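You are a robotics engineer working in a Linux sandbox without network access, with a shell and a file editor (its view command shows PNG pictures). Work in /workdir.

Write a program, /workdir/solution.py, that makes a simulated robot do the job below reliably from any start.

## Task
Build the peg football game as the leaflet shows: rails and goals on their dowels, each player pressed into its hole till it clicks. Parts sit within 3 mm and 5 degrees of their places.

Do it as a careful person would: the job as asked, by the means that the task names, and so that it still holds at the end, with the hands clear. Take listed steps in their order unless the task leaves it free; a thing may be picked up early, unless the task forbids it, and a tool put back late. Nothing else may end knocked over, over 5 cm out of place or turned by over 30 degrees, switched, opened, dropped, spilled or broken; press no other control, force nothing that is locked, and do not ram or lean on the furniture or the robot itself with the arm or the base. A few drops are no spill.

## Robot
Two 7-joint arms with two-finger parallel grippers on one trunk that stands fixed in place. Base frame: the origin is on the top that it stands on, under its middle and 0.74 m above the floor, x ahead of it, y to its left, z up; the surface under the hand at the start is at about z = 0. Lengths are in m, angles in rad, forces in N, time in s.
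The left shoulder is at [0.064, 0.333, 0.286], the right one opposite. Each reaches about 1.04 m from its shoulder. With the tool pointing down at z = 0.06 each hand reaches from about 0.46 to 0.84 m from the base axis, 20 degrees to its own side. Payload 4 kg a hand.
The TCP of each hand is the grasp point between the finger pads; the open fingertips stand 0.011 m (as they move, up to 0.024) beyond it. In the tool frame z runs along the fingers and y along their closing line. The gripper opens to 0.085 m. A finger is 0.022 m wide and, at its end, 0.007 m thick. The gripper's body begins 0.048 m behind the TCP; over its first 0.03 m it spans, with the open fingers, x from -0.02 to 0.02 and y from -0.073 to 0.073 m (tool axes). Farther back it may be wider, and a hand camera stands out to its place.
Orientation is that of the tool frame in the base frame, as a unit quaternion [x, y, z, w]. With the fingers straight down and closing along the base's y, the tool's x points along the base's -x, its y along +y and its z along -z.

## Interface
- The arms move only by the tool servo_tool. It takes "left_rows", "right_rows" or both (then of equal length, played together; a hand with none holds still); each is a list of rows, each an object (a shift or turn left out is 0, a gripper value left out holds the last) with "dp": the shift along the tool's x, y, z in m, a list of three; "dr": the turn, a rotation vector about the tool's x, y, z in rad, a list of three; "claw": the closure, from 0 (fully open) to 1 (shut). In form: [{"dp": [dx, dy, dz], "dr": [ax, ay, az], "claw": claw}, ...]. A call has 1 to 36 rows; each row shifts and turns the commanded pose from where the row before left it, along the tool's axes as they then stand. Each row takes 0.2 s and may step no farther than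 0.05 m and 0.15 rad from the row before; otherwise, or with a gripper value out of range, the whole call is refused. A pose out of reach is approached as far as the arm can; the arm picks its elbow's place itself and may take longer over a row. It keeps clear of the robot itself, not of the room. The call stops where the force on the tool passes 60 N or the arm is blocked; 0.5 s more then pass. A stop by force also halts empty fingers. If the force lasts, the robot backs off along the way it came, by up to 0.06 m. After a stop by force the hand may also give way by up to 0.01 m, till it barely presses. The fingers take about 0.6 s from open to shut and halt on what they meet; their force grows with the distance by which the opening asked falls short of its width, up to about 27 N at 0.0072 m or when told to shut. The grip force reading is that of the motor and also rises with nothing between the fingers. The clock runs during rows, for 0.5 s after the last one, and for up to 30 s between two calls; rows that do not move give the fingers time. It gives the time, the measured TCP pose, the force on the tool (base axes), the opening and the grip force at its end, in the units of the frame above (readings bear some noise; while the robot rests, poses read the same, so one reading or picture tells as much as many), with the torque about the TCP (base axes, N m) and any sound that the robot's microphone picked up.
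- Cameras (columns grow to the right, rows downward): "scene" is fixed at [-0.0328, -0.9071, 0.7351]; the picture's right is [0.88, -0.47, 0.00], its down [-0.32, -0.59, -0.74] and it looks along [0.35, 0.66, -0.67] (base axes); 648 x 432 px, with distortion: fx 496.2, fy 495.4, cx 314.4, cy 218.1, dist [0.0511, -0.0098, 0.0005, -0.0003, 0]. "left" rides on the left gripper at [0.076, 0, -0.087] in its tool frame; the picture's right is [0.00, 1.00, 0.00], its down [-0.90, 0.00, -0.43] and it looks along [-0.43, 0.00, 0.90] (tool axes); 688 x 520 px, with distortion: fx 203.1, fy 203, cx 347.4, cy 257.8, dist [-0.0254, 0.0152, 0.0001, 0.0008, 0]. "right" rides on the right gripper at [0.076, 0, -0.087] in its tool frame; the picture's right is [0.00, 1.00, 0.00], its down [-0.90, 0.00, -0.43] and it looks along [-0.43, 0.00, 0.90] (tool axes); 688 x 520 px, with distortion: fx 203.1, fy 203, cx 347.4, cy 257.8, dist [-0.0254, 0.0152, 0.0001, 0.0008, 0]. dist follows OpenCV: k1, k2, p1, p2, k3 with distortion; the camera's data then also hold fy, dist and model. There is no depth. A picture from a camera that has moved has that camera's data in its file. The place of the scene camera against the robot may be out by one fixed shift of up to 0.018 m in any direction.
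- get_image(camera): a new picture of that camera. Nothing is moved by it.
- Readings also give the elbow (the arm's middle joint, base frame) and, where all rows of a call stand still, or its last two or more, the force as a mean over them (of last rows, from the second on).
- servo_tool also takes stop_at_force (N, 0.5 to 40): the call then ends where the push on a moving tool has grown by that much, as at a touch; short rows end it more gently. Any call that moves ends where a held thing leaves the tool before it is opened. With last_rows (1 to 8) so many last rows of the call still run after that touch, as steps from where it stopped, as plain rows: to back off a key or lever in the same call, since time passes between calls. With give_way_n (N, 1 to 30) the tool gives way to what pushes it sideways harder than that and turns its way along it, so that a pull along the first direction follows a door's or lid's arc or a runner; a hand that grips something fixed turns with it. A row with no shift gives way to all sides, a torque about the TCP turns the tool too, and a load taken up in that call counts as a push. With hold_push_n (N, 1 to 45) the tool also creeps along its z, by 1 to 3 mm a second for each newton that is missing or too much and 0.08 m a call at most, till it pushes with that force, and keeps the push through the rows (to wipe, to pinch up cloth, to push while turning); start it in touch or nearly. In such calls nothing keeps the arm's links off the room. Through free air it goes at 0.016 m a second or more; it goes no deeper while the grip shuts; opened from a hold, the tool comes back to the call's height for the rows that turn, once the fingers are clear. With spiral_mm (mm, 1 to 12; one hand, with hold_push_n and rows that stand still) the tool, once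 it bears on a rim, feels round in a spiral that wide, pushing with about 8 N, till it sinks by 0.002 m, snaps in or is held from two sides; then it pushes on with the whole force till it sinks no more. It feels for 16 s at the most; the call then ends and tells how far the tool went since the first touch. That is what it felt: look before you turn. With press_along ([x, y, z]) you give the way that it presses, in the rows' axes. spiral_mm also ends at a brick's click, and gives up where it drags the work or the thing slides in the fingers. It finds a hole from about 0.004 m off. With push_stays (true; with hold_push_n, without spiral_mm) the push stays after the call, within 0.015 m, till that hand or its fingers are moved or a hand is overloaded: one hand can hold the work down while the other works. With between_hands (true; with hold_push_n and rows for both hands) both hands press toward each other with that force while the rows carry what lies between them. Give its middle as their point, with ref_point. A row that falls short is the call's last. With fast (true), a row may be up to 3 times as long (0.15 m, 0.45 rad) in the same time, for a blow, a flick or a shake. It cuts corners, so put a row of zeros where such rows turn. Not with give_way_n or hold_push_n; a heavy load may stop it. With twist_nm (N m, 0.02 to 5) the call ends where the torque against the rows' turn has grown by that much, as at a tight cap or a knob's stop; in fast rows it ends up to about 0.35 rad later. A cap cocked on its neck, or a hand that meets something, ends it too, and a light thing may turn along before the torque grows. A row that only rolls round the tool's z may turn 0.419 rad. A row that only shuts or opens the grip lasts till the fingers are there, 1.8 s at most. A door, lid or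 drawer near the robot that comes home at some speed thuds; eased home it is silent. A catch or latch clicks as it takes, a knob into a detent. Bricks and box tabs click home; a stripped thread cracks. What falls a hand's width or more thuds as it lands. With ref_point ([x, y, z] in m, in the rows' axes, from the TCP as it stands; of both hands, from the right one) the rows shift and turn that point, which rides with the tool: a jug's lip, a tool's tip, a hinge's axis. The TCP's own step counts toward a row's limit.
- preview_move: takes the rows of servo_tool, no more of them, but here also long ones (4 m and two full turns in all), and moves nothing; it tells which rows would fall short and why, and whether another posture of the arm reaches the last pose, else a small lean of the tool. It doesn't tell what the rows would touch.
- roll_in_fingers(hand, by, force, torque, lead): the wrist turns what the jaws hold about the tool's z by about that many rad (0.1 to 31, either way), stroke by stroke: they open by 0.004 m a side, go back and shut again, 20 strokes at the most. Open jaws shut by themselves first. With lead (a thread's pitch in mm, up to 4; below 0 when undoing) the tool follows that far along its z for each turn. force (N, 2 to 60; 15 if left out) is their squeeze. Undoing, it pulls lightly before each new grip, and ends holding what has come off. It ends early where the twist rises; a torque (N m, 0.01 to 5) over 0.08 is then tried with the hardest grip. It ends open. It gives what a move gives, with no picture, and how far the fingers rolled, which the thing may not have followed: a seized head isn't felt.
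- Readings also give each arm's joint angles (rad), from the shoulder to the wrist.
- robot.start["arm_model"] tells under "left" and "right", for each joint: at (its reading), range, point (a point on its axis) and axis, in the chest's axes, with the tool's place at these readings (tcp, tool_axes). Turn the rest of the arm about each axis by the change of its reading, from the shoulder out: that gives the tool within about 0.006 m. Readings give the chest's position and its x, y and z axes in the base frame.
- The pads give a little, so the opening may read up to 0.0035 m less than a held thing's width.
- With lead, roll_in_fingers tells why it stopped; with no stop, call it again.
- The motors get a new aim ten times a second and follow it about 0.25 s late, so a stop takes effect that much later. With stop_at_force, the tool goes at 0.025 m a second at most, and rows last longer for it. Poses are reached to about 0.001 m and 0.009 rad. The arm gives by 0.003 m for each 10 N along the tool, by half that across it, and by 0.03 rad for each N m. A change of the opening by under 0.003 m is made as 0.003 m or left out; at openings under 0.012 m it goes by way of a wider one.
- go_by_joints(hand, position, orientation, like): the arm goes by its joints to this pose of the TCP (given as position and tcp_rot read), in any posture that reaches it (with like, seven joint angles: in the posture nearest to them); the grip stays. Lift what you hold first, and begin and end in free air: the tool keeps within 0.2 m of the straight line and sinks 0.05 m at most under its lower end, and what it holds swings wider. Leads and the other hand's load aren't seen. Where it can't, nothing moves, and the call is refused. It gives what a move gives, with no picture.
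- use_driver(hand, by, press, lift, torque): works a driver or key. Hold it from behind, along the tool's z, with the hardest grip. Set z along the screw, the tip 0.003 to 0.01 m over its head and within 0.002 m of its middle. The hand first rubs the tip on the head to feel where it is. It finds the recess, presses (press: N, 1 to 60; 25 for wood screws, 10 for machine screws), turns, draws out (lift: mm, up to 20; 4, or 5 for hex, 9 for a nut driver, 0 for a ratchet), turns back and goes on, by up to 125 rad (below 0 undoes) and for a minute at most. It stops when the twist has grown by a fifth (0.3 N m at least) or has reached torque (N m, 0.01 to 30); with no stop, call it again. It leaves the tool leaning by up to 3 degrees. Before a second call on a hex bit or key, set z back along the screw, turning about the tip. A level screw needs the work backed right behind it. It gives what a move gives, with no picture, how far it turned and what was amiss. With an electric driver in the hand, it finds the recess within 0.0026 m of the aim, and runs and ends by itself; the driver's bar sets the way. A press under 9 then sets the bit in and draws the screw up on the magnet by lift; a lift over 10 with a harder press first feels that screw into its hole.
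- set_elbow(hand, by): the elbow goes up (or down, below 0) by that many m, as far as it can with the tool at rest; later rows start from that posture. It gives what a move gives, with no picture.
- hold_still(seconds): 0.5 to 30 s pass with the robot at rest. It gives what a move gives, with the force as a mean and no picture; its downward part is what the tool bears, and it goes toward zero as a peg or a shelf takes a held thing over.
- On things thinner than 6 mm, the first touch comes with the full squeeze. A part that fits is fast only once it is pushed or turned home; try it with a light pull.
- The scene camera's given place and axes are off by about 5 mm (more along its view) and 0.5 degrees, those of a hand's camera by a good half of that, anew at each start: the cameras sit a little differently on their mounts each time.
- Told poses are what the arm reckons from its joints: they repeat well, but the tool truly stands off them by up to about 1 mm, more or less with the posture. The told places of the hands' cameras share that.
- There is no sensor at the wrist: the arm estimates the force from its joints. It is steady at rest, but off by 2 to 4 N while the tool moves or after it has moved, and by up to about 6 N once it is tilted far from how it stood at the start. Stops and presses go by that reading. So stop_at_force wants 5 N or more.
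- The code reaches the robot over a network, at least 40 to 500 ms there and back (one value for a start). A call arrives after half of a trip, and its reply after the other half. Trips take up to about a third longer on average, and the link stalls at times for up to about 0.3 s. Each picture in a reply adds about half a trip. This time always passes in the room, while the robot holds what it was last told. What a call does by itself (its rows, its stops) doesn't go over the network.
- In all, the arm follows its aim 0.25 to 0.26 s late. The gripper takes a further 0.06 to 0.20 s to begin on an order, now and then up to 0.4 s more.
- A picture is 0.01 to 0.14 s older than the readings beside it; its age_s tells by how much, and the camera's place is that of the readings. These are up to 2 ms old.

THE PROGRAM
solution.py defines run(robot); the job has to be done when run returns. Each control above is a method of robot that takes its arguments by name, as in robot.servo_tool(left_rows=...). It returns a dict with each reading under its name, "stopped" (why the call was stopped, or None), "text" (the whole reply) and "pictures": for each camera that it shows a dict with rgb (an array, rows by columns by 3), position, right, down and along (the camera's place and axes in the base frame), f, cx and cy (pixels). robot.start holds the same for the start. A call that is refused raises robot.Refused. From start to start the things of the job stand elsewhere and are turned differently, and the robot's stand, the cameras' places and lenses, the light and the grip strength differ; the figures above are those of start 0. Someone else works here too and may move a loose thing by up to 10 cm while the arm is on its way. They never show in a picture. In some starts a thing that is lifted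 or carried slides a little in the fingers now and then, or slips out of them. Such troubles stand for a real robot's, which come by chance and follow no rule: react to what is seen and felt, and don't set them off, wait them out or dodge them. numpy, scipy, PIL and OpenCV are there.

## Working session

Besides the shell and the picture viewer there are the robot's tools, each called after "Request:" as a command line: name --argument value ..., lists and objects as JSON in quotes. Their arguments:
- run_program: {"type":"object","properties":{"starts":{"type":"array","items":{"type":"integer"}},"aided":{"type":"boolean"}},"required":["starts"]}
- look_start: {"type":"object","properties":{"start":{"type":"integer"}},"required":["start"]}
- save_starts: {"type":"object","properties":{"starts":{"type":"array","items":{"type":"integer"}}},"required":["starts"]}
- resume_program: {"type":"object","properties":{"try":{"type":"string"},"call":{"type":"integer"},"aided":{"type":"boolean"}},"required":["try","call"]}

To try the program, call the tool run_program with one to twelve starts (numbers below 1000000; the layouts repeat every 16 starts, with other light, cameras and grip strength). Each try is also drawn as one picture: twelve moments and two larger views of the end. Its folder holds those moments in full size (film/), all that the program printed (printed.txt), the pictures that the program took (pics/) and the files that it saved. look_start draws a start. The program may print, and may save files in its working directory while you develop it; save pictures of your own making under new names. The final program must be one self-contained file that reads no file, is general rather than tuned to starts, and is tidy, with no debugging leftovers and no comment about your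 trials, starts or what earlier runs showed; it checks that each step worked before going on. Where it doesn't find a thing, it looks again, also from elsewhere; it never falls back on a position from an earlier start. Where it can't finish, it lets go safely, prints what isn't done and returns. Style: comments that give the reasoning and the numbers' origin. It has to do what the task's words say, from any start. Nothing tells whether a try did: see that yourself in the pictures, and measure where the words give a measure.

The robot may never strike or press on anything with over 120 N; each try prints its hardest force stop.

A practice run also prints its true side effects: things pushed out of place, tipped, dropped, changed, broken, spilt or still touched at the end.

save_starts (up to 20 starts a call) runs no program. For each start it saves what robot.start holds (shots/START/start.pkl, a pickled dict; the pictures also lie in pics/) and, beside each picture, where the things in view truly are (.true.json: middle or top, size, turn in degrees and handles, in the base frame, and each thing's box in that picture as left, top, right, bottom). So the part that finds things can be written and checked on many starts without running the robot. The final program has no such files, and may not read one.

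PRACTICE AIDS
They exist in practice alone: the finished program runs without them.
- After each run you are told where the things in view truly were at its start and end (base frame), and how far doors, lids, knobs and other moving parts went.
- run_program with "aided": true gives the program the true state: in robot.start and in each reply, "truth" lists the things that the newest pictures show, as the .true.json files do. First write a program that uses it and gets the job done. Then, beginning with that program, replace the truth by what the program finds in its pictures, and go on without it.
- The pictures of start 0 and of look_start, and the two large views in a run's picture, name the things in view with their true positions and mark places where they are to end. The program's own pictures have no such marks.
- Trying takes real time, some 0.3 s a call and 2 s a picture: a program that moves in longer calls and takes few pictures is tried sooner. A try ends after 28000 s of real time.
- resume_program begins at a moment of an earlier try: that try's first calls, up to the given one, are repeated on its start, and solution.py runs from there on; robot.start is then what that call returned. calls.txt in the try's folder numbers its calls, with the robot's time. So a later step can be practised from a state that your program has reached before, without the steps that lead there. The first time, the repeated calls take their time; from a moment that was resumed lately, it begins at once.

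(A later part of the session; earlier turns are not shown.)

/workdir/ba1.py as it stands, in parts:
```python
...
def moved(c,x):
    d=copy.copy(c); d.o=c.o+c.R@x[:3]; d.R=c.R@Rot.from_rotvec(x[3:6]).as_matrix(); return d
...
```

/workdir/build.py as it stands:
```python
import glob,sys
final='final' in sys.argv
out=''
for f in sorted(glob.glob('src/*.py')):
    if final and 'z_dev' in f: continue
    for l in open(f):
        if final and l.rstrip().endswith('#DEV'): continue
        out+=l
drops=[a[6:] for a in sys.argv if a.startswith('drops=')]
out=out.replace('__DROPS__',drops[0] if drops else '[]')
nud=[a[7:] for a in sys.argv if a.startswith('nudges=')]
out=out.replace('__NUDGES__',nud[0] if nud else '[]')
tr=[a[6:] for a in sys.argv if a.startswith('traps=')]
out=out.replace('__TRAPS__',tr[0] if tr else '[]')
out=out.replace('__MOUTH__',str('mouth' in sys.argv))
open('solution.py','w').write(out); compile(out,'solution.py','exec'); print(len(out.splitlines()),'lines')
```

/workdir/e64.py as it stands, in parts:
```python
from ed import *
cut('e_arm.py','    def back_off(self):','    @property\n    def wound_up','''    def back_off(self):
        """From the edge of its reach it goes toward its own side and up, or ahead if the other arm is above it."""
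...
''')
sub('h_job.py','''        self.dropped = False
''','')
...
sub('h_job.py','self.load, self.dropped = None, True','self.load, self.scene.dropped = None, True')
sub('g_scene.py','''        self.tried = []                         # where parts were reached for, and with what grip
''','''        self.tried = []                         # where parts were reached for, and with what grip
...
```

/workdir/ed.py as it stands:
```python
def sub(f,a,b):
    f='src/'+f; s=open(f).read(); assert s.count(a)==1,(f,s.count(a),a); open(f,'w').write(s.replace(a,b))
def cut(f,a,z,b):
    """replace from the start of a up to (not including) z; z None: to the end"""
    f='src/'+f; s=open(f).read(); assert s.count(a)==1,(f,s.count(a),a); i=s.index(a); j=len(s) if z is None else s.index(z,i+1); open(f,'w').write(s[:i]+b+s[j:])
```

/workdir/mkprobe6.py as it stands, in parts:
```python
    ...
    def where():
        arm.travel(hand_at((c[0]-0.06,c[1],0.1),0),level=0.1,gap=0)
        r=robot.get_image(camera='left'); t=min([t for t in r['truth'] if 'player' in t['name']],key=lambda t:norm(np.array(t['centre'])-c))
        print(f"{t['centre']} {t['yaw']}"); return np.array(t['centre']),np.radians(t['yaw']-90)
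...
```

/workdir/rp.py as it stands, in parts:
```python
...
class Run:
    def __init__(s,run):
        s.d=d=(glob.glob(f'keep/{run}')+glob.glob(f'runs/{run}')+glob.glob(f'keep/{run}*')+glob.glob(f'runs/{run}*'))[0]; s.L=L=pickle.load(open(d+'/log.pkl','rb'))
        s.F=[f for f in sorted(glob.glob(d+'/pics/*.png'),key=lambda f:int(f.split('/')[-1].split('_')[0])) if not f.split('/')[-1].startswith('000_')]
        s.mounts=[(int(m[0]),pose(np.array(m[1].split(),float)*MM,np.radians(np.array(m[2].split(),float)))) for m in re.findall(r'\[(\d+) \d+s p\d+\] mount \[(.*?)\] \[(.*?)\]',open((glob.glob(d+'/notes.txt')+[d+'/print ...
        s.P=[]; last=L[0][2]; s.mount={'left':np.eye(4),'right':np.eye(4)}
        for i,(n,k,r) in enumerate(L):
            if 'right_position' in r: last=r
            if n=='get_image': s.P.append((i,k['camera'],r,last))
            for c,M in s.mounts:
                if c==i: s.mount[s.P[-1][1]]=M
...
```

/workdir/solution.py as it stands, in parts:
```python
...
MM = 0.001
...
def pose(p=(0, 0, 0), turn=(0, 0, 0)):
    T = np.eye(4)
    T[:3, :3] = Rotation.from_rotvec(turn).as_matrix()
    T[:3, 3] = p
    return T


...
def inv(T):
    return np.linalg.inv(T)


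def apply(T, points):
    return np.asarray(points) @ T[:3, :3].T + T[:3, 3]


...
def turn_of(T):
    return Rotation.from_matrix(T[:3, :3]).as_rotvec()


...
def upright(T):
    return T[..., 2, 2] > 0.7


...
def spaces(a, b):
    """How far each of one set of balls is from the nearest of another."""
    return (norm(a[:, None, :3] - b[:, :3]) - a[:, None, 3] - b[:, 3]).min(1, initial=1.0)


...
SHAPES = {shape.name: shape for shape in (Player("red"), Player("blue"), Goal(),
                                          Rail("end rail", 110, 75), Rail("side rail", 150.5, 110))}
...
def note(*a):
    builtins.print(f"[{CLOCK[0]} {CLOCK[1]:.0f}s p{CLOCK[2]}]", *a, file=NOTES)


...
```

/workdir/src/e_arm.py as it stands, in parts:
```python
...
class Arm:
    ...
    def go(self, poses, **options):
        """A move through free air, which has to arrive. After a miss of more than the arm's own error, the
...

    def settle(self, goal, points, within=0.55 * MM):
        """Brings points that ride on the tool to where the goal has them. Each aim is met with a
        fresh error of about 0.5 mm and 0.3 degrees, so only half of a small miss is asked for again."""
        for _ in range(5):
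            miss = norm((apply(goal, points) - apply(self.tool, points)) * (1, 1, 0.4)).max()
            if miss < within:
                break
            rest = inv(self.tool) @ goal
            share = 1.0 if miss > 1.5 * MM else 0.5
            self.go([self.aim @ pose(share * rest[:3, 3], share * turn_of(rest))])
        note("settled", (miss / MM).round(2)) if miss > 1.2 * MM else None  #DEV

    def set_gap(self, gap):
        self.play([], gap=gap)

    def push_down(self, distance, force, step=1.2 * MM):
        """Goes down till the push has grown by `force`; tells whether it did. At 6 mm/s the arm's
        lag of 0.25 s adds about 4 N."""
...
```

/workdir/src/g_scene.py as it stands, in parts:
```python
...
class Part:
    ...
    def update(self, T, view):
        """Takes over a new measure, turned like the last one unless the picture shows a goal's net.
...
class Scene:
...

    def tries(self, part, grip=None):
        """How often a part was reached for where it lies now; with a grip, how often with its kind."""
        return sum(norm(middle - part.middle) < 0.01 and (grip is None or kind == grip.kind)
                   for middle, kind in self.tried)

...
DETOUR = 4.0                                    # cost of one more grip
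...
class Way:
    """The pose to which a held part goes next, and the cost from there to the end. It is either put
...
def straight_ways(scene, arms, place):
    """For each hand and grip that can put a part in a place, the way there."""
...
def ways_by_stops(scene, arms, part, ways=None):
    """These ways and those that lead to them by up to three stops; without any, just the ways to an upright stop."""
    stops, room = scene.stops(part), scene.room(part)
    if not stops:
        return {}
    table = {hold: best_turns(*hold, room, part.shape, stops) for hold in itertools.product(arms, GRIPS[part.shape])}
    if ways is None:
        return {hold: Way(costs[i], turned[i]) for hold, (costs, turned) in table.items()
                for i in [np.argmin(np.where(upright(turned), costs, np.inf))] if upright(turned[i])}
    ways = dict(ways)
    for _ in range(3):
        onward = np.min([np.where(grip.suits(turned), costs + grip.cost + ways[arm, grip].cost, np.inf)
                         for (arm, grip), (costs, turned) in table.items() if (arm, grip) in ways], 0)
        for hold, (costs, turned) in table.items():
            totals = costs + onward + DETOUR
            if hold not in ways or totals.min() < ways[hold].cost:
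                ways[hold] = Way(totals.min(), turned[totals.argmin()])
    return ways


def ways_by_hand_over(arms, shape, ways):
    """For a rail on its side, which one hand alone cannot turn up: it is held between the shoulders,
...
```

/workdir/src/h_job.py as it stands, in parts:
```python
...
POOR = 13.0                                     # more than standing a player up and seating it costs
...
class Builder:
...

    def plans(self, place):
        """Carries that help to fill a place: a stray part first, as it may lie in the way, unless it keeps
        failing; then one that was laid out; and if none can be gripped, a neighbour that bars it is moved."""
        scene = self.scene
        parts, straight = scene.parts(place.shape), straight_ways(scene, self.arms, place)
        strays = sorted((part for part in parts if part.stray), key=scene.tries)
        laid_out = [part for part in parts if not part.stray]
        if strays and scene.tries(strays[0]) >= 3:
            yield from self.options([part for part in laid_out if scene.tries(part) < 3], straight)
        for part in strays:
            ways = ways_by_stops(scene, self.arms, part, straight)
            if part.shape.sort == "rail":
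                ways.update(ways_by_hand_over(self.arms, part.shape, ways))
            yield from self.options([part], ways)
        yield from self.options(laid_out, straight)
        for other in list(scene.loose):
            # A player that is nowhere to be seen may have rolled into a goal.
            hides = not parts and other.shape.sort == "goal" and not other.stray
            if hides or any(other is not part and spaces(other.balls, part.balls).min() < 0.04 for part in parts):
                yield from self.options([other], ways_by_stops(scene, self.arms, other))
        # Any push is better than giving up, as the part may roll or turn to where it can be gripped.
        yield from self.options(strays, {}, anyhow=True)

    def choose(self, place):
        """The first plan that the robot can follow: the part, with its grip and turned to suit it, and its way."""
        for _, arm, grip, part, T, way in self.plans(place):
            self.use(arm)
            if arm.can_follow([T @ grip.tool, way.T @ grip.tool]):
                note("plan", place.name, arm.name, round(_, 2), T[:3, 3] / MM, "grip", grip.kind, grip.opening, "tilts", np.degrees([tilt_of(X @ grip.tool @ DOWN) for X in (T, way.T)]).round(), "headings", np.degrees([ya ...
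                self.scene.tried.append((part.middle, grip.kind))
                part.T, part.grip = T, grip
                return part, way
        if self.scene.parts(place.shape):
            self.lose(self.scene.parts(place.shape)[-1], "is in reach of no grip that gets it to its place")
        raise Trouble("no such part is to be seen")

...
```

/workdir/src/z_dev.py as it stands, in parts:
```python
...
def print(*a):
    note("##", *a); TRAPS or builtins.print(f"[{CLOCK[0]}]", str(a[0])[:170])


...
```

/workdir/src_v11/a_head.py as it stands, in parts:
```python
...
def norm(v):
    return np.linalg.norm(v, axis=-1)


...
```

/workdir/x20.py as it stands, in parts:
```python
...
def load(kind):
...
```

```bash
cd /workdir && for s in 0 5 7 10 11 12; do cp -r runs/037_start$s keep/; done; grep -E "^\[(45[0-9]|46[0-5]) " keep/037_start5/notes.txt | cut -c1-380; python3 - <<'EOF'
import pickle,numpy as np
L=pickle.load(open('/workdir/keep/037_start5/log.pkl','rb'))
for j in range(455,466):
    r=L[j][2]; a=L[j][1]
    print(j,L[j][0],{k:(len(v) if 'rows' in k else v) for k,v in a.items()},np.round(r.get('right_position',[0]),4),r.get('right_contact_force'),r.get('right_finger_gap'), [v[0] for k,v in a.items() if 'rows' in k and len(v)==1])
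print(L[463][2]['stopped'])
EOF
echo; python3 nt2.py 037_start11 | sed -E 's/ <->//g; s/ <0\.[3-5][0-9]? \[[^>]*>//g' | cut -c1-300
```

```text
[450 830s p127] confirm [ 0.31 -0.52  0.  ] 0.84 67
[452 831s p128] confirm [-0.97 -0.58  0.  ] 0.9 67
[452 831s p128] refit [ 358.55 -438.41   11.4 ] 0.3
[455 835s p129] both [-0.17  0.03  0.53] 0.75 0.72 67 [ 358.4  -438.38   11.95] [-0.18  0.05  0.  ]
[463 841s p129] stopped stopped in row 1 (right hand): the force on the tool passed its limit at 73 N (the readings are from after the stop); the commanded pose is now the measured one None 
[463 841s p129] ## the red player at (-45, 0) mm on the board: the right hand was stopped: stopped in row 1 (right hand): the force on the tool passed its limit at 73 N (the readings are from after the stop); the commanded pose is now the measured one
[464 841s p129] plan the red player at (-45, 0) mm on the board right 35.86 [ 456.07 -528.23   12.87] grip (2, False) 0.0 tilts [15. 15.] headings [4. 4.] to ('stop', array([ 448.14, -408.49,   12.87]), 90)
455 get_image {'camera': 'right'} [0] None None []
456 servo_tool {'right_rows': 1} [ 0.3588 -0.4307  0.0336] [0.0, -0.9, 6.1] 0.0277 [{'dp': [-0.0009888304693336236, 0.000896044038249777, 0.002009218583707867], 'dr': [-0.005573563902552867, -0.0064398020283607344, -0.015710077631175868]}]
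457 servo_tool {'right_rows': 1} [ 0.3589 -0.4307  0.0334] [1.8, -4.0, 15.6] 0.0277 [{'dp': [-0.001216352929487241, 0.0013265750694601564, 0.004424382407663935], 'dr': [-0.002668043017218145, -0.005710151966577678, -0.0025490892608109666]}]
458 servo_tool {'right_rows': 1} [ 0.3578 -0.4282  0.0333] [2.5, -3.0, 19.4] 0.0277 [{'dp': [-0.0005574383496284585, 0.0009812785987106665, 0.0017620946772871904], 'dr': [0.005376062230266765, -0.0005065765271437234, -0.001813494080324028]}]
459 servo_tool {'right_rows': 1} [ 0.358  -0.4281  0.0331] [2.9, -4.3, 31.5] 0.028 [{'dp': [0.0005130416003998328, 0.0014205043833703246, 0.005028896546363237], 'dr': [0.0031472572977922224, -0.0034447662108196817, -0.0015591707916008395]}]
460 servo_tool {'right_rows': 1} [ 0.358  -0.4281  0.033 ] [3.6, -1.9, 34.6] 0.028 [{'dp': [0.001814620094796271, 0.0002017320123244848, 0.0005734900023074141], 'dr': [0.004936072001071719, 0.0008374050242067688, 0.00400821151166155]}]
461 servo_tool {'right_rows': 1} [ 0.3576 -0.4282  0.0333] [6.4, 0.3, 50.7] 0.0277 [{'dp': [0.0023031377980070045, 0.0017812763255383723, 0.005311346218580565], 'dr': [0.015065949515917557, -0.0038631340367251605, 0.0012106796168656112]}]
462 servo_tool {'right_rows': 1} [ 0.3578 -0.4282  0.0331] [6.1, 1.3, 55.9] 0.028 [{'dp': [0.001808218378325177, -0.00019538301965038585, 0.000785725286850808], 'dr': [-0.006752491190516355, 0.0034032685321051357, 0.0031968368265051107]}]
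463 servo_tool {'right_rows': 1} [ 0.3579 -0.4279  0.033 ] [-0.7, 1.5, 5.6] 0.0277 [{'dp': [0.004071522690838547, 0.0014033338308613308, 0.006208970039764783], 'dr': [0.000326409806281684, 0.0007796757847346273, 9.239012754053071e-05]}]
464 preview_move {'right_rows': 9} [0] None None []
465 preview_move {'right_rows': 6} [0] None None []
stopped in row 1 (right hand): the force on the tool passed its limit at 73 N (the readings are from after the stop); the commanded pose is now the measured one


 37 p14 r c0 [315 -236 14 ] ((0 0 13) 15 True) t0 place
 82 p20 r c0 [204 -131 14] ((0 0 13) 15 True) t8 place
== 99 DROP DROPPED red player [454 -192 124] <0.78 [460 -187 13] 165 90>
 110 p26 r c0 [314 -289 14] ((0 0 13) 15 True) t8 place
== 127 DROP DROPPED red player [362 -212 124] <0.78 [359 -216 14] 96 89>
 139 p32 l c53 [460 -187 13] (2 False) t15 [459 -112 13] shoved [-1 73 1 ] <0.62 [453 -182 12] 1 60> <0.76 [452 -182 13] -2 91>
 173 p41 l c16 [359 -216 14] ((0 0 10) 15 False) t1 [263 -20 29] #is not where it was <0.79 [359 -216 16] 99 89>
 188 p46 l c18 [359 -216 16] (6 False) t0 [360 -261 16] shoved [0 -45 0] <0.87 [203 -243 14] 92 0> <0.86 [204 -190 14] 69 0> <0.76 [257 -296 15] 143 1> <0.71 [359 -247 11] 133 91> <0.88 [315 -193 14] 109 1> <0.87 [202 -295 14] 0 1> <0.84 [315 -140 14] 149 2> <0.81 [258 -244 14] 103 2> <0.8 [259 -192
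 215 p53 r c0 [203 -243 14] ((0 0 13) 15 True) t22 place
== 232 DROP DROPPED red player [364 -199 124]
 360 p96 r c0 [204 -191 14] ((0 0 13) 15 True) t15 place
 391 p101 r c0 [257 -296 15] ((0 0 13) 15 True) t15 place
 423 p106 r c23 [359 -247 11] (6 False) t0 [360 -277 11] short 7 shoved [-0 -0 7] <0.65 [359 -248 12] 122 90> <0.6 [359 -248 12] 125 90> <0.8 [359 -248 12] 131 90>
 567 p150 r c32 [359 -248 12] (2 False) t0 [357 -143 12] shoved [0 39 0]
 576 p151 r c2 [435 -210 4] ((0 0 30) 64 True) t8 [259 171 22] #the goal faces the other way
 580 p152 r c2 [436 -220 4] ((0 0 30) 64 True) t8 [259 171 22]
 598 p156 r c23 [453 -192 12] ((0 3 11) 42 False) t0 [125 137 29]
 618 p160 r c7 [125 137 29] ((0 0 10) 15 False) t45 [262 -9 32]
 635 p164 r c0 [262 -9 32] ((0 0 13) 15 True) t0 place <0.7 [363 -234 14] 108 90> <0.61 [401 36 7] 0 1>
 801 p215 r c18 [363 -234 14] (6 False) t0 [364 -294 14] #has too little room for this grip
 805 p216 r c22 [362 -233 14] (6 False) t0 [364 -293 14] short 9 shoved [0 0 8] <0.68 [362 -232 14] 112 90>
 949 p260 r c24 [362 -232 14] (2 False) t0 [360 -127 14] shoved [-0 104 2]
 958 p261 r c0 [377 -219 4] ((0 0 30) 64 True) t0 [262 -19 22] #the goal is not where it was <0.92 [374 -151 3] -175 0> #no such part is to be seen #no such part is to be seen #no such part is to be seen #no such part is to be seen #no such part is to be seen #no such part is to be seen #no such par
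```

```bash
cd /workdir && python3 - <<'EOF'
import pickle,numpy as np,glob
F=[]
for d in sorted(glob.glob('keep/029*')+glob.glob('keep/036*')+glob.glob('keep/025*')):
    try: L=pickle.load(open(d+'/log.pkl','rb'))
    except Exception as e: continue
    pressing=False
    for j,(n,a,r) in enumerate([l[:3] for l in L]):
        if n!='servo_tool': 
            continue
        h='left' if 'left_rows' in a else 'right'; rows=a[h+'_rows']
        if 'stop_at_force' in a: pressing=bool(r['stopped']); continue
        if len(rows)>2: pressing=False
        if not pressing and len(rows)==1 and 'claw' not in rows[0] and 'dp' in rows[0]: F.append((np.linalg.norm(r[h+'_contact_force']),d,j))
f=np.array([x[0] for x in F]); print(len(f),np.percentile(f,[50,90,99,99.9]),sorted(F)[-12:])
EOF
```

```text
2012 [1.65981858 2.83019434 4.15866523 6.3438714 ] [(np.float64(4.62709412050371), 'keep/025_start109', 660), (np.float64(4.68187996428785), 'keep/025_start109', 553), (np.float64(4.818713521262703), 'keep/025_start109', 556), (np.float64(4.901020301937138), 'keep/025_start109', 557), (np.float64(5.473572873361603), 'keep/025_start109', 666), (np.float64(5.939696961966999), 'keep/025_start109', 565), (np.float64(5.96824932455071), 'keep/025_start109', 665), (np.float64(6.00416522091123), 'keep/025_start109', 566), (np.float64(6.3063460101710245), 'keep/025_start109', 559), (np.float64(6.34428877022476), 'keep/025_start109', 558), (np.float64(6.496922348312315), 'keep/025_start109', 568), (np.float64(7.764663547121666), 'keep/025_start109', 567)]
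```

```bash
cd /workdir && cat > e65.py <<'EOF'
from ed import *
cut('e_arm.py','    def settle(self','        note("settled"','''    def settle(self, goal, points, within=0.55 * MM):
        """Brings points that ride on the tool to where the goal has them. Each aim is met with a
        fresh error of about 0.5 mm and 0.3 degrees, so only half of a small miss is asked for again.
        A tool that comes to bear on something would press ever harder, so it goes back instead."""
        aim, force = self.aim, self.force
        for _ in range(5):
            miss = norm((apply(goal, points) - apply(self.tool, points)) * (1, 1, 0.4)).max()
            if miss < within:
                break
            rest = inv(self.tool) @ goal
            share = 1.0 if miss > 1.5 * MM else 0.5
            self.go([self.aim @ pose(share * rest[:3, 3], share * turn_of(rest))])
            if norm(self.force - force) > 8:
                note("settle met something", self.force, force)  #DEV
                self.go([aim])
                break
''')
cut('h_job.py','    def plans(self, place):','    def choose(self','''    def asides(self, parts):
        """Carries that take one of these parts out of the way."""
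        for part in parts:
            yield from self.options([part], ways_by_stops(self.scene, self.arms, part))

    def plans(self, place):
        """Carries that help to fill a place: a stray part first, as it may lie in the way, unless it keeps
        failing; then one that was laid out; and if none can be gripped, a neighbour that bars it is moved."""
        scene = self.scene
        parts, straight = scene.parts(place.shape), straight_ways(scene, self.arms, place)
        strays = sorted((part for part in parts if part.stray), key=scene.tries)
        laid_out = [part for part in parts if not part.stray]
        goals = [goal for goal in scene.parts(SHAPES["goal"]) if place.shape.sort == "player" and not goal.stray]
        if strays and scene.tries(strays[0]) >= 3:
            yield from self.options([part for part in laid_out if scene.tries(part) < 3], straight)
        for part in strays:
            ways = ways_by_stops(scene, self.arms, part, straight)
            if part.shape.sort == "rail":
                ways.update(ways_by_hand_over(self.arms, part.shape, ways))
            options = self.options([part], ways)
            # A player that is pushed along a goal may jam, so unless it has a fair grip, the goal goes first.
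            if not any(cost < 1.5 * POOR and not isinstance(grip, Push) for cost, _, grip, *_ in options[:1]):
                yield from self.asides(goal for goal in scene.neighbours([part]) if goal in goals)
            yield from options
        yield from self.options(laid_out, straight)
        # A player that is nowhere to be seen may have rolled into a goal.
        yield from self.asides(scene.neighbours(parts) if parts else goals)
        # Any push is better than giving up, as the part may roll or turn to where it can be gripped.
        yield from self.options(strays, {}, anyhow=True)

''')
sub('g_scene.py','''    def tries(self, part, grip=None):''','''    def neighbours(self, parts):
        """The loose parts that are near enough to one of these to be in a finger's way."""
        return [other for other in self.loose
                if any(other is not part and spaces(other.balls, part.balls).min() < 0.04 for part in parts)]

    def tries(self, part, grip=None):''')
sub('g_scene.py','''    if ways is None:
        return {hold: Way(costs[i], turned[i]) for hold, (costs, turned) in table.items()
                for i in [np.argmin(np.where(upright(turned), costs, np.inf))] if upright(turned[i])}
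''','''    if ways is None:
        near = norm(np.array(stops)[:, :3, 3] - part.T[:3, 3]) < 0.08      # there it may still be in the way
        return {hold: Way(costs[i], turned[i]) for hold, (costs, turned) in table.items()
                for i in [np.argmin(np.where(upright(turned), costs + DETOUR * near, np.inf))] if upright(turned[i])}
''')
EOF
python3 e65.py && python3 build.py final && awk 'length>120{print FILENAME": "FNR": "length": "$0}' solution.py; python3 build.py mouth; for s in 0 5 7 10 12; do echo "### $s"; python3 nt2.py 037_start$s | sed -E 's/ <->//g; s/ <0\.[3-5][0-9]? \[[^>]*>//g' | grep -v -E 'place$' | cut -c1-200; done
```

```text
2280 lines
2508 lines
### 0

== 67 DROP DROPPED red player [357 -487 126] <0.79 [344 -470 11] 17 90>
== 93 DROP DROPPED red player [364 -497 127] <0.76 [351 -494 12] 84 90>
== 137 DROP DROPPED red player [354 -518 127] <0.7 [338 -521 11] 9 90>
 197 p49 r c0 [377 -509 4] ((0 0 30) 64 True) t0 [417 -192 22]
 214 p53 r c10 [351 -494 12] ((0 0 10) 15 False) t35 [235 -91 32]
 232 p57 r c24 [345 -470 11] (6 False) t20 [376 -601 11] shoved [32 -131 1] <0.78 [346 -495 11] 13 90>
 275 p66 r c23 [346 -495 11] (6 False) t20 [372 -612 11] shoved [7 -38 3] <0.83 [351 -510 10] 14 90>
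 292 p70 r c19 [351 -510 11 ] (6 False) t20 [372 -598 11 ] shoved [20 -86 -1] <0.85 [377 -543 11] 34 90> <0.67 [338 -552 10] 10 90> <0.75 [338 -553 10] 7 90>
 319 p77 l c10 [377 -543 11] ((0 0 4) 15 False) t45 [235 -91 32]
 389 p91 r c8 [339 -552 11] (6 False) t0 [342 -582 11] shoved [1 -28 -1] <0.87 [339 -567 11] 27 90>
 407 p95 r c25 [339 -567 11] ((0 0 16) 15 False) t45 [374 -72 32] #has too little room for this grip
 413 p97 r c32 [339 -566 11] ((0 0 16) 15 False) t55 [236 -92 32] #is not between the fingers <0.78 [338 -565 11] 24 90>
 435 p103 r c43 [338 -565 11] (6 False) t30 [342 -595 11] shoved [4 -28 1] <0.86 [338 -570 11 ] 18 90>
 453 p107 r c37 [338 -570 11] (0 False) t15 [381 -556 11] shoved [42 14 1] <0.78 [346 -565 11] 31 90>
 470 p111 r c12 [346 -565 11] ((0 0 10) 15 False) t45 [374 -72 32]
### 5

== 82 DROP DROPPED red player [359 -484 127] <0.73 [361 -469 12] 59 90>
 93 p25 r c27 [361 -469 12] (6 False) t15 [369 -589 12] shoved [4 -43 3] <0.61 [365 -483 11] 57 91> <0.62 [365 -480 14] 71 90> <0.79 [365 -481 13] 61 91>
 128 p35 r c24 [365 -481 13] (6 False) t15 [372 -586 13] shoved [1 -28 -0] <0.78 [366 -489 13] 68 90>
 163 p45 r c21 [366 -489 13] (2 False) t0 [363 -444 13] shoved [-2 43 -0] <0.68 [206 -419 15] 0 0> <0.78 [373 -472 12] 37 91>
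== 195 DROP DROPPED red player [451 -519 124] <0.68 [456 -528 12] 154 90> <0.75 [455 -528 12] 151 90> <0.82 [372 -472 12] 34 90> <0.76 [456 -529 13] 157 89>
 263 p73 r c24 [372 -472 12] (0 False) t20 [447 -467 12] #has too little room for this grip
 267 p74 r c33 [456 -529 13] (6 False) t0 [458 -559 13] #has too little room for this grip
 271 p75 r c25 [372 -473 12] (2 False) t20 [368 -413 12] shoved [-3 60 0] <0.75 [373 -466 12] 6 91> <0.78 [456 -528 12] 152 90>
 365 p103 r c37 [373 -466 12] (4 False) t0 [343 -468 12] shoved [-29 -1 3] <0.81 [360 -466 11] 9 90> <0.76 [456 -528 12] 151 90>
 429 p122 r c27 [360 -466 11] (2 False) t0 [357 -421 11] shoved [-2 43 1] <0.71 [358 -437 12] 2 90>
 447 p126 r c16 [358 -437 12] ((0 0 16) 15 False) t20 [300 -236 29] #the right hand was stopped: stopped in row 1 (righ
 464 p129 r c35 [456 -528 12] (2 False) t15 [448 -408 12] shoved [-8 119 -0 ] <0.6 [433 -109 18] 109 1>
 631 p181 r c21 [358 -438 11] ((0 0 16) 15 False) t20 [307 -256 29]
 652 p185 r c7 [307 -256 29] ((0 0 10) 15 False) t45 [415 -83 32]
 747 p204 r c0 [205 -469 15] ((0 0 13) 15 True) t15 place <0.78 [455 -523 11 ] 174 90>
 838 p230 r c50 [455 -523 11 ] (6 False) t15 [447 -598 11 ] shoved [-10 -74 0] <0.84 [443 -578 12] 153 90>
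 856 p234 r c15 [443 -578 12] ((0 0 10) 15 False) t20 [300 -235 29]
 875 p238 r c9 [300 -235 29] ((0 0 4) 15 False) t45 [415 -82 31]
== 907 DROP DROPPED red player [418 -491 124] <0.8 [413 -473 11] -1 90>
 918 p248 r c22 [413 -473 11] ((0 0 33) 11 False) t20 [292 -252 29] #is not between the fingers <0.76 [418 -479 12] 13 90>
 940 p254 r c0 [434 -497 4] ((0 0 30) 64 True) t8 [289 -65 21]
 961 p258 r c15 [417 -480 12] (2 False) t15 [407 -436 12] shoved [-8 43 0] <0.88 [418 -452 11] 145 90>
 979 p262 r c12 [418 -452 11] ((0 0 10) 15 False) t0 [300 -235 29]
 999 p266 r c11 [300 -235 29] ((0 0 10) 15 False) t45 [415 -82 31]
### 7

== 68 DROP DROPPED red player [369 -506 125] <0.61 [355 -504 15] 143 0> <0.86 [355 -505 16] 143 0>
== 105 DROP DROPPED red player [444 -517 124] <0.95 [502 -520 8] 104 90> <0.7 [356 -505 14] 155 0>
 125 p33 r c28 [502 -520 8] ((0 0 4) 15 False) t20 [214 -181 29]
 145 p37 l c8 [214 -181 29] ((0 0 10) 15 False) t45 [371 -218 32]
 291 p66 r c0 [377 -510 4] ((0 0 30) 64 True) t0 [378 -220 21]
### 10

== 78 DROP DROPPED red player [360 -214 125] <0.83 [366 -229 11] 126 90>
 98 p28 r c21 [366 -229 11] (6 False) t0 [364 -274 11] shoved [0 -44 -0 ] <0.79 [371 -245 11] 167 90>
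 115 p32 r c15 [371 -245 11] ((0 0 33) 11 False) t20 [261 133 29] #has too little room for this grip
 120 p33 l c25 [370 -244 11] (6 False) t15 [368 -289 11] shoved [-1 -43 -1] <0.93 [371 -264 11] 3 90>
 138 p37 r c7 [371 -264 11] ((0 0 10) 15 False) t45 [384 101 32]
== 172 DROP DROPPED red player [368 -241 124 ] <0.88 [343 -249 11] 8 90>
 183 p47 r c17 [343 -249 11] ((0 6 11) 42 False) t0 [251 128 29]
 202 p51 r c7 [251 128 29] ((0 0 10) 15 False) t45 [252 -49 32]
== 234 DROP DROPPED red player [363 -205 124] <0.77 [343 -203 12] 16 90>
 245 p61 r c46 [343 -203 12] (6 False) t15 [355 -247 12] shoved [11 -43 1] <0.79 [345 -222 11] 8 90>
 262 p65 r c19 [345 -222 11] ((0 -6 11) 42 False) t0 [252 -59 29] #has too little room for this grip
 268 p67 r c25 [345 -222 11] (6 False) t0 [358 -296 11] shoved [11 -73 1] <0.74 [339 -264 11] 1 90>
 285 p71 r c25 [339 -264 11] (2 False) t0 [342 -189 11] #has too little room for this grip
 289 p72 r c29 [338 -264 11] (2 False) t0 [344 -145 11] shoved [5 120 0] <0.79 [344 -158 11] -1 91>
 307 p76 r c19 [344 -158 11] ((0 -3 11) 42 False) t1 [388 -33 29]
 326 p80 l c8 [388 -33 29] ((0 0 10) 15 False) t45 [260 122 32]
### 12

== 76 DROP DROPPED red player [362 -509 124] <0.84 [320 -516 22] 80 90>
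 87 p23 r c13 [320 -516 22] ((0 0 11) 42 False) t0 [386 -51 30]
 106 p27 r c7 [386 -51 30] ((0 0 10) 15 False) t45 [247 -197 32]
== 139 DROP DROPPED red player [455 -511 124] <0.87 [497 -508 8] -19 90>
 150 p37 r c37 [497 -508 8] ((0 0 10) 15 False) t35 [253 -71 32] short 20 #cannot be reached: the fingers met something <0.94 [495 -507 8] 155 90>
 168 p42 r c41 [495 -507 8] ((0 0 33) 11 False) t0 [425 -193 30]
 187 p46 r c7 [425 -193 30] ((0 0 10) 15 False) t45 [247 -197 32]
== 220 DROP DROPPED red player [361 -515 125]
 587 p154 r c0 [437 -510 5] ((0 0 30) 64 True) t10 [428 -183 22] #the goal faces the other way
 595 p156 r c3 [437 -510 5] ((0 0 30) 64 True) t8 [238 -198 22]
 733 p199 r c0 [376 -510 4] ((0 0 30) 64 True) t10 [428 -183 22] <0.87 [374 -519 11] 91 90>
 761 p206 r c11 [374 -519 11] ((0 0 10) 15 False) t0 [399 -69 29]
 780 p210 r c7 [399 -69 29] ((0 0 10) 15 False) t45 [253 -72 32]
```

Request:
run_program --starts '[11,5,3,26,9,14]' --aided true

```text
start 11: the program ran to its end; ended at 742 s after 612 calls; force stops 0; side effects: none; picture: runs/038_start11/film.png
truly, at the start (base frame, m): football board middle [0.261, 0.076, 0.016], turned -179.0 degrees; long side rail middle [0.296, 0.488, 0.014], turned 0.0 degrees; short end rail middle [0.296, 0.392, 0.014], turned 0.0 degrees; goal middle [0.377, -0.21, 0.024], turned 0.0 degrees; long side rail middle [0.296, 0.44, 0.014], turned 0.0 degrees; short end rail middle [0.296, 0.339, 0.014], turned 0.0 degrees; goal middle [0.437, -0.21, 0.024], turned 0.0 degrees; red player middle [0.315, -0.288, 0.026], turned -90.0 degrees; red player middle [0.26, -0.288, 0.026], turned -90.0 degrees; red player middle [0.205, -0.236, 0.026], turned -90.0 degrees; red player middle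 [0.315, -0.236, 0.026], turned -90.0 degrees; red player middle [0.205, -0.132, 0.026], turned -90.0 degrees; red player middle [0.205, -0.184, 0.026], turned -90.0 degrees; blue player middle [0.26, -0.132, 0.026], turned -90.0 degrees; blue player middle [0.26, -0.236, 0.026], turned -90.0 degrees; blue player middle [0.315, -0.184, 0.026], turned -90.0 degrees
truly, at the end (base frame, m): football board middle [0.261, 0.076, 0.016], turned -178.0 degrees; long side rail middle [0.296, 0.488, 0.014], turned 0.0 degrees; short end rail middle [0.296, 0.392, 0.014], turned 0.0 degrees; goal middle [0.123, 0.073, 0.041], turned -179.0 degrees; long side rail middle [0.296, 0.44, 0.014], turned 0.0 degrees; short end rail middle [0.296, 0.339, 0.014], turned 0.0 degrees; goal middle [0.399, 0.08, 0.041], turned 1.0 degrees; red player middle [0.327, 0.023, 0.032], turned -20.0 degrees; red player middle [0.306, 0.078, 0.033], turned -57.0 degrees; red player middle [0.197, 0.02, 0.033], turned -116.0 degrees; red player middle [0.366, 0.079, 0.034], turned -55.0 degrees; red player middle [0.324, 0.133, 0.033], turned -55.0 degrees; red player middle [0.239, 0.131, 0.033], turned -89.0 degrees; blue player middle [0.282, 0.022, 0.033], turned -74.0 degrees; blue player middle [0.216, 0.075, 0.032], turned -72.0 degrees; blue player middle [0.194, 0.13, 0.033], turned -120.0 degrees
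[95] the red player at (-65, 55) mm on the board: PRACTICE DROP
[116] the red player at (-65, 55) mm on the board: the red player is not between the fingers
[129] the red player at (-65, 55) mm on the board: the goal faces the other way
[159] the red player at (-65, 55) mm on the board: the red player is not between the fingers
[612] Not done: the end rail at (-158, 0) mm on the board; the end rail at (158, 0) mm on the board; the side rail at (0, -103) mm on the board; the side rail at (0, 103) mm on

start 5: the program ran to its end; ended at 657 s after 532 calls; force stops 0; side effects: none; picture: runs/038_start5/film.png
truly, at the start (base frame, m): football board middle [0.295, -0.162, 0.016], turned -176.0 degrees; long side rail middle [0.325, 0.18, 0.014], turned -2.0 degrees; short end rail middle [0.322, 0.083, 0.014], turned -2.0 degrees; goal middle [0.377, -0.497, 0.024], turned -1.0 degrees; long side rail middle [0.323, 0.132, 0.014], turned -2.0 degrees; short end rail middle [0.32, 0.031, 0.014], turned -2.0 degrees; goal middle [0.437, -0.497, 0.024], turned -1.0 degrees; red player middle [0.314, -0.574, 0.026], turned -91.0 degrees; red player middle [0.259, -0.574, 0.026], turned -91.0 degrees; red player middle [0.205, -0.521, 0.026], turned -91.0 degrees; red player middle [0.315, -0.522, 0.026], turned -91.0 degrees; red player middle [0.206, -0.417, 0.026], turned -91.0 degrees; red player middle [0.205, -0.469, 0.026], turned -91.0 degrees; blue player middle [0.261, -0.418, 0.026], turned -91.0 degrees; blue player middle [0.26, -0.522, 0.026], turned -91.0 degrees; blue player middle [0.315, -0.47, 0.026], turned -91.0 degrees
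truly, at the end (base frame, m): football board middle [0.295, -0.162, 0.016], turned -176.0 degrees; long side rail middle [0.325, 0.18, 0.014], turned -2.0 degrees; short end rail middle [0.322, 0.083, 0.014], turned -2.0 degrees; goal middle [0.432, -0.152, 0.041], turned 4.0 degrees; long side rail middle [0.323, 0.132, 0.014], turned -2.0 degrees; short end rail middle [0.32, 0.031, 0.014], turned -2.0 degrees; goal middle [0.157, -0.17, 0.041], turned -176.0 degrees; red player middle [0.399, -0.155, 0.032], turned -12.0 degrees; red player middle [0.363, -0.212, 0.033], turned 38.0 degrees; red player middle [0.356, -0.103, 0.034], turned -12.0 degrees; red player middle [0.34, -0.159, 0.033], turned -26.0 degrees; red player middle [0.233, -0.221, 0.033], turned -27.0 degrees; red player middle [0.271, -0.108, 0.033], turned -117.0 degrees; blue player middle [0.311, -0.105, 0.033], turned -101.0 degrees; blue player middle [0.25, -0.164, 0.033], turned -12.0 degrees; blue player middle [0.226, -0.111, 0.034], turned -11.0 degrees
[97] the red player at (-65, 55) mm on the board: PRACTICE DROP
[532] Not done: the end rail at (-158, 0) mm on the board; the end rail at (158, 0) mm on the board; the side rail at (0, -103) mm on the board; the side rail at (0, 103) mm on

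start 3: the program ran to its end; ended at 2579 s after 1419 calls; force stops 0; side effects: none; picture: runs/038_start3/film.png
truly, at the start (base frame, m): football board middle [0.283, -0.214, 0.016], turned -87.0 degrees; long side rail middle [0.31, 0.174, 0.014], turned 3.0 degrees; short end rail middle [0.295, 0.058, 0.014], turned 2.0 degrees; goal middle [0.377, -0.51, 0.024], turned 0.0 degrees; long side rail middle [0.312, 0.126, 0.014], turned 3.0 degrees; short end rail middle [0.317, 0.025, 0.014], turned 3.0 degrees; goal middle [0.437, -0.51, 0.024], turned 0.0 degrees; red player middle [0.315, -0.588, 0.026], turned -90.0 degrees; red player middle [0.26, -0.588, 0.026], turned -90.0 degrees; red player middle [0.205, -0.536, 0.026], turned -90.0 degrees; red player middle [0.315, -0.536, 0.026], turned -90.0 degrees; red player middle [0.205, -0.432, 0.026], turned -90.0 degrees; red player middle [0.205, -0.484, 0.026], turned -90.0 degrees; blue player middle [0.26, -0.432, 0.026], turned -90.0 degrees; blue player middle [0.26, -0.536, 0.026], turned -90.0 degrees; blue player middle [0.315, -0.484, 0.026], turned -90.0 degrees
truly, at the end (base frame, m): football board middle [0.284, -0.214, 0.016], turned -87.0 degrees; long side rail middle [0.31, 0.174, 0.014], turned 2.0 degrees; short end rail middle [0.295, 0.059, 0.014], turned 2.0 degrees; goal middle [0.377, -0.51, 0.024], turned 0.0 degrees; long side rail middle [0.312, 0.126, 0.014], turned 2.0 degrees; short end rail middle [0.316, 0.025, 0.014], turned 2.0 degrees; goal middle [0.418, -0.562, 0.024], turned 1.0 degrees; red player middle [0.278, -0.109, 0.033], turned 2.0 degrees; red player middle [0.335, -0.146, 0.033], turned 89.0 degrees; red player middle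 [0.281, -0.169, 0.033], turned 2.0 degrees; red player middle [0.557, -0.498, 0.007], turned 9.0 degrees; red player middle [0.23, -0.237, 0.033], turned -27.0 degrees; red player middle [0.226, -0.151, 0.033], turned 3.0 degrees; blue player middle [0.26, -0.432, 0.026], turned -90.0 degrees; blue player middle [0.26, -0.536, 0.026], turned -90.0 degrees; blue player middle [0.315, -0.484, 0.026], turned -90.0 degrees
ayer had to be pushed to where it can be gripped
[332] the red player at (65, 55) mm on the board: the red player had to be pushed to where it can be gripped
[397] the red player at (65, 55) mm on the board: the red player had to be pushed to where it can be gripped
[462] the red player at (65, 55) mm on the board: the red player had to be pushed to where it can be gripped
[518] the red player at (65, 55) mm on the board: the red player is in reach of no grip that gets it to its place
[574] the red player at (65, 55) mm on the board: the red player is in reach of no grip that gets it to its place
[630] the red player at (65, 55) mm on the board: the red player is in reach of no grip that gets it to its place
[686] the red player at (65, 55) mm on the board: the red player is in reach of no grip that gets it to its place
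[742] the red player at (65, 55) mm on the board: the red player is in reach of no grip that gets it to its place
[798] the red player at (65, 55) mm on the board: the red player is in reach of no grip that gets it to its place
[854] the red player at (65, 55) mm on the board: the red player is in reach of no grip that gets it to its place
[910] the red player at (65, 55) mm on the board: the red player is in reach of no grip that gets it to its place
[966] the red player at (65, 55) mm on the board: the red player is in reach of no grip that gets it to its place
[1022] the red player at (65, 55) mm on the board: the red player is in reach of no grip that gets it to its place
[1078] the red player at (65, 55) mm on the board: the red player is in reach of no grip that gets it to its place
[1136] the red player at (65, 55) mm on the board: the red player is in reach of no grip that gets it to its place
[1192] the red player at (65, 55) mm on the board: the red player is in reach of no grip that gets it to its place
[1248] the red player at (65, 55) mm on the board: the red player is in reach of no grip that gets it to its place
[1304] the red player at (65, 55) mm on the board: the red player is in reach of no grip that gets it to its place
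[1361] the red player at (65, 55) mm on the board: the red player is in reach of no grip that gets it to its place
[1418] the red player at (65, 55) mm on the board: the red player is in reach of no grip that gets it to its place
[1419] Not done: the red player at (65, 55) mm on the board; the blue player at (105, 0) mm on the board; the blue player at (65, -55) mm on the board; the blue player at (45, 0

start 26: the program ran to its end; ended at 870 s after 550 calls; force stops 0; side effects: none; picture: runs/038_start26/film.png
truly, at the start (base frame, m): football board middle [0.256, 0.038, 0.016], turned -2.0 degrees; long side rail middle [0.304, 0.47, 0.014], turned -4.0 degrees; short end rail middle [0.297, 0.374, 0.014], turned -4.0 degrees; goal middle [0.377, -0.21, 0.024], turned 0.0 degrees; long side rail middle [0.301, 0.422, 0.014], turned -4.0 degrees; short end rail middle [0.294, 0.321, 0.014], turned -4.0 degrees; goal middle [0.437, -0.21, 0.024], turned 0.0 degrees; red player middle [0.315, -0.288, 0.026], turned -90.0 degrees; red player middle [0.26, -0.288, 0.026], turned -90.0 degrees; red player middle [0.205, -0.236, 0.026], turned -90.0 degrees; red player middle [0.315, -0.236, 0.026], turned -90.0 degrees; red player middle [0.205, -0.132, 0.026], turned -90.0 degrees; red player middle [0.205, -0.184, 0.026], turned -90.0 degrees; blue player middle [0.26, -0.132, 0.026], turned -90.0 degrees; blue player middle [0.26, -0.236, 0.026], turned -90.0 degrees; blue player middle [0.315, -0.184, 0.026], turned -90.0 degrees
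truly, at the end (base frame, m): football board middle [0.256, 0.038, 0.016], turned -3.0 degrees; long side rail middle [0.304, 0.47, 0.014], turned -4.0 degrees; short end rail middle [0.297, 0.374, 0.014], turned -4.0 degrees; goal middle [0.395, 0.032, 0.041], turned -3.0 degrees; long side rail middle [0.301, 0.422, 0.014], turned -4.0 degrees; short end rail middle [0.294, 0.321, 0.014], turned -4.0 degrees; goal middle [0.119, 0.044, 0.041], turned 177.0 degrees; red player middle [0.194, 0.096, 0.033], turned -149.0 degrees; red player middle [0.211, 0.04, 0.033], turned -76.0 degrees; red player middle [0.324, 0.09, 0.033], turned -107.0 degrees; red player middle [0.151, 0.043, 0.033], turned -32.0 degrees; red player middle [0.274, -0.018, 0.033], turned -76.0 degrees; red player middle [0.189, -0.014, 0.033], turned -76.0 degrees; blue player middle [0.239, 0.094, 0.033], turned -172.0 degrees; blue player middle [0.301, 0.036, 0.033], turned -62.0 degrees; blue player middle [0.319, -0.02, 0.033], turned -78.0 degrees
[79] the red player at (-65, 55) mm on the board: PRACTICE DROP
[95] the red player at (-65, 55) mm on the board: the goal faces the other way
[116] the red player at (-65, 55) mm on the board: the red player has too little room for this grip
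[128] the red player at (-65, 55) mm on the board: the red player is not between the fingers
[550] Not done: the end rail at (-158, 0) mm on the board; the end rail at (158, 0) mm on the board; the side rail at (0, -103) mm on the board; the side rail at (0, 103) mm on

start 9: the program ran to its end; ended at 834 s after 551 calls; force stops 0; side effects: none; picture: runs/038_start9/film.png
truly, at the start (base frame, m): football board middle [0.282, -0.153, 0.016], turned 172.0 degrees; long side rail middle [0.33, 0.182, 0.014], turned 0.0 degrees; short end rail middle [0.372, 0.085, 0.014], turned -1.0 degrees; goal middle [0.377, -0.51, 0.024], turned 0.0 degrees; long side rail middle [0.33, 0.134, 0.014], turned 0.0 degrees; short end rail middle [0.33, 0.033, 0.014], turned 0.0 degrees; goal middle [0.437, -0.51, 0.024], turned 0.0 degrees; red player middle [0.315, -0.588, 0.026], turned -90.0 degrees; red player middle [0.26, -0.588, 0.026], turned -90.0 degrees; red player middle [0.205, -0.536, 0.026], turned -90.0 degrees; red player middle [0.315, -0.536, 0.026], turned -90.0 degrees; red player middle [0.205, -0.432, 0.026], turned -90.0 degrees; red player middle [0.205, -0.484, 0.026], turned -90.0 degrees; blue player middle [0.26, -0.432, 0.026], turned -90.0 degrees; blue player middle [0.26, -0.536, 0.026], turned -90.0 degrees; blue player middle [0.315, -0.484, 0.026], turned -90.0 degrees
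truly, at the end (base frame, m): football board middle [0.282, -0.152, 0.016], turned 172.0 degrees; long side rail middle [0.33, 0.182, 0.014], turned 0.0 degrees; short end rail middle [0.372, 0.085, 0.014], turned -1.0 degrees; goal middle [0.146, -0.132, 0.041], turned 172.0 degrees; long side rail middle [0.33, 0.134, 0.014], turned 0.0 degrees; short end rail middle [0.33, 0.033, 0.014], turned 0.0 degrees; goal middle [0.418, -0.172, 0.041], turned -8.0 degrees; red player middle [0.386, -0.168, 0.034], turned -23.0 degrees; red player middle [0.327, -0.159, 0.033], turned -8.0 degrees; red player middle [0.21, -0.197, 0.033], turned -8.0 degrees; red player middle [0.338, -0.216, 0.033], turned 145.0 degrees; red player middle [0.27, -0.095, 0.033], turned -143.0 degrees; red player middle [0.354, -0.107, 0.033], turned -34.0 degrees; blue player middle [0.238, -0.146, 0.032], turned -6.0 degrees; blue player middle [0.178, -0.137, 0.033], turned 6.0 degrees; blue player middle [0.226, -0.088, 0.033], turned -23.0 degrees
[67] the red player at (-65, 55) mm on the board: PRACTICE DROP
[83] the red player at (-65, 55) mm on the board: the goal faces the other way
[227] the red player at (-65, -55) mm on the board: the red player next to it is not where it was
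[551] Not done: the end rail at (-158, 0) mm on the board; the end rail at (158, 0) mm on the board; the side rail at (0, -103) mm on the board; the side rail at (0, 103) mm on

start 14: the program ran to its end; ended at 735 s after 488 calls; force stops 0; side effects: none; picture: runs/038_start14/film.png
truly, at the start (base frame, m): football board middle [0.313, -0.191, 0.016], turned -89.0 degrees; long side rail middle [0.326, 0.179, 0.014], turned 0.0 degrees; short end rail middle [0.326, 0.082, 0.014], turned 0.0 degrees; goal middle [0.377, -0.51, 0.024], turned 0.0 degrees; long side rail middle [0.326, 0.131, 0.014], turned 0.0 degrees; short end rail middle [0.325, 0.03, 0.014], turned 0.0 degrees; goal middle [0.437, -0.51, 0.024], turned 0.0 degrees; red player middle [0.315, -0.588, 0.026], turned -90.0 degrees; red player middle [0.26, -0.588, 0.026], turned -90.0 degrees; red player middle [0.205, -0.536, 0.026], turned -90.0 degrees; red player middle [0.315, -0.536, 0.026], turned -90.0 degrees; red player middle [0.205, -0.432, 0.026], turned -90.0 degrees; red player middle [0.205, -0.484, 0.026], turned -90.0 degrees; blue player middle [0.26, -0.432, 0.026], turned -90.0 degrees; blue player middle [0.26, -0.536, 0.026], turned -90.0 degrees; blue player middle [0.315, -0.484, 0.026], turned -90.0 degrees
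truly, at the end (base frame, m): football board middle [0.313, -0.191, 0.016], turned -89.0 degrees; long side rail middle [0.326, 0.179, 0.014], turned 0.0 degrees; short end rail middle [0.326, 0.082, 0.014], turned 0.0 degrees; goal middle [0.315, -0.329, 0.041], turned -89.0 degrees; long side rail middle [0.326, 0.131, 0.014], turned 0.0 degrees; short end rail middle [0.325, 0.03, 0.014], turned 0.0 degrees; goal middle [0.31, -0.053, 0.041], turned 91.0 degrees; red player middle [0.311, -0.086, 0.034], turned 2.0 degrees; red player middle [0.312, -0.146, 0.032], turned -13.0 degrees; red player middle [0.257, -0.127, 0.033], turned 15.0 degrees; red player middle [0.367, -0.125, 0.034], turned 17.0 degrees; red player middle [0.369, -0.255, 0.034], turned -44.0 degrees; red player middle [0.258, -0.212, 0.033], turned -14.0 degrees; blue player middle [0.257, -0.172, 0.033], turned -14.0 degrees; blue player middle [0.259, -0.257, 0.033], turned -59.0 degrees; blue player middle [0.367, -0.17, 0.033], turned 92.0 degrees
[70] the red player at (-65, 55) mm on the board: PRACTICE DROP
[86] the red player at (-65, 55) mm on the board: the goal faces the other way
[488] Not done: the end rail at (-158, 0) mm on the board; the end rail at (158, 0) mm on the board; the side rail at (0, -103) mm on the board; the side rail at (0, 103) mm on
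```

```bash
cd /workdir; for s in 11 5 3 26 9 14; do cp -r runs/038_start$s keep/; done; python3 nt2.py 038_start3 0 520 | sed -E 's/ <->//g; s/ <0\.[3-5][0-9]? \[[^>]*>//g' | grep -v -E 'place$' | cut -c1-260; for s in 14 9 26; do grep -E "facing|found goal|faces" keep/038_start$s/notes.txt | cut -c1-160; done; grep -c "faces the other" keep/029*/printed.txt keep/030*/printed.txt | tr '\n' ' ' | sed 's/keep\///g; s/\/printed.txt//g'
```

```text
== 73 DROP DROPPED red player [454 -504 127] <0.97 [545 -451 8] 23 90>
== 99 DROP DROPPED red player [453 -488 126] <0.78 [460 -481 11] 30 90>
 110 p29 r c0 [437 -510 4] ((0 0 30) 64 True) t8 [377 -209 22] #the goal is not where it was <0.9 [417 -561 3] -179 0>
 126 p34 l c15 [460 -481 11] ((0 0 16) 15 False) t45 [207 -92 32] #slipped out of the fingers DROPPED red player [221 -100 124] <0.88 [163 -22 7] 94 90>
 163 p45 l c18 [163 -22 7] (4 False) t15 [88 -27 7] shoved [-74 -5 -0] <0.9 [128 -15 7] 81 90>
 180 p49 l c13 [128 -15 7] ((0 0 4) 15 False) t0 [340 -76 29]
 200 p53 r c8 [340 -76 29] ((0 0 10) 15 False) t45 [206 -93 32]
 323 p77 r c35 [545 -451 8] (7 False) t15 [556 -479 8] shoved [10 -29 0] <0.94 [551 -466 7] 11 90>
 390 p96 r c38 [551 -466 7] (6 False) t15 [552 -495 7] shoved [0 -30 1] <0.91 [554 -480 7 ] -175 90>
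[22 54s p8] found goal [ 436.35 -509.82    3.77] -180 0
[22 54s p8] found goal [ 376.21 -510.09    3.83] 0 0
[86 153s p23] ## the red player at (-65, 55) mm on the board: the goal faces the other way
[22 54s p8] found goal [ 437.58 -509.42    4.48] 180 0
[22 54s p8] found goal [ 377.57 -509.26    4.53] 0 0
[83 144s p23] ## the red player at (-65, 55) mm on the board: the goal faces the other way
[30 73s p12] found goal [ 437.22 -210.3     4.85] -180 0
[30 73s p12] found goal [ 377.59 -210.15    5.12] 0 0
[95 179s p27] ## the red player at (-65, 55) mm on the board: the goal faces the other way
029_start120:0 029_start121:0 029_start122:0 029_start123:2 029_start124:0 029_start125:0 029_start126:0 029_start127:0 029_start128:0 029_start129:0 029_start130:0 029_start131:0 030_start132:0 030_start133:0 030_start134:0 030_start135:1 030_start136:0 030_start137:0 030_start138:0 030_start139:0 030_start140:0 030_start141:0 030_start142:0 030_start143:0 
```

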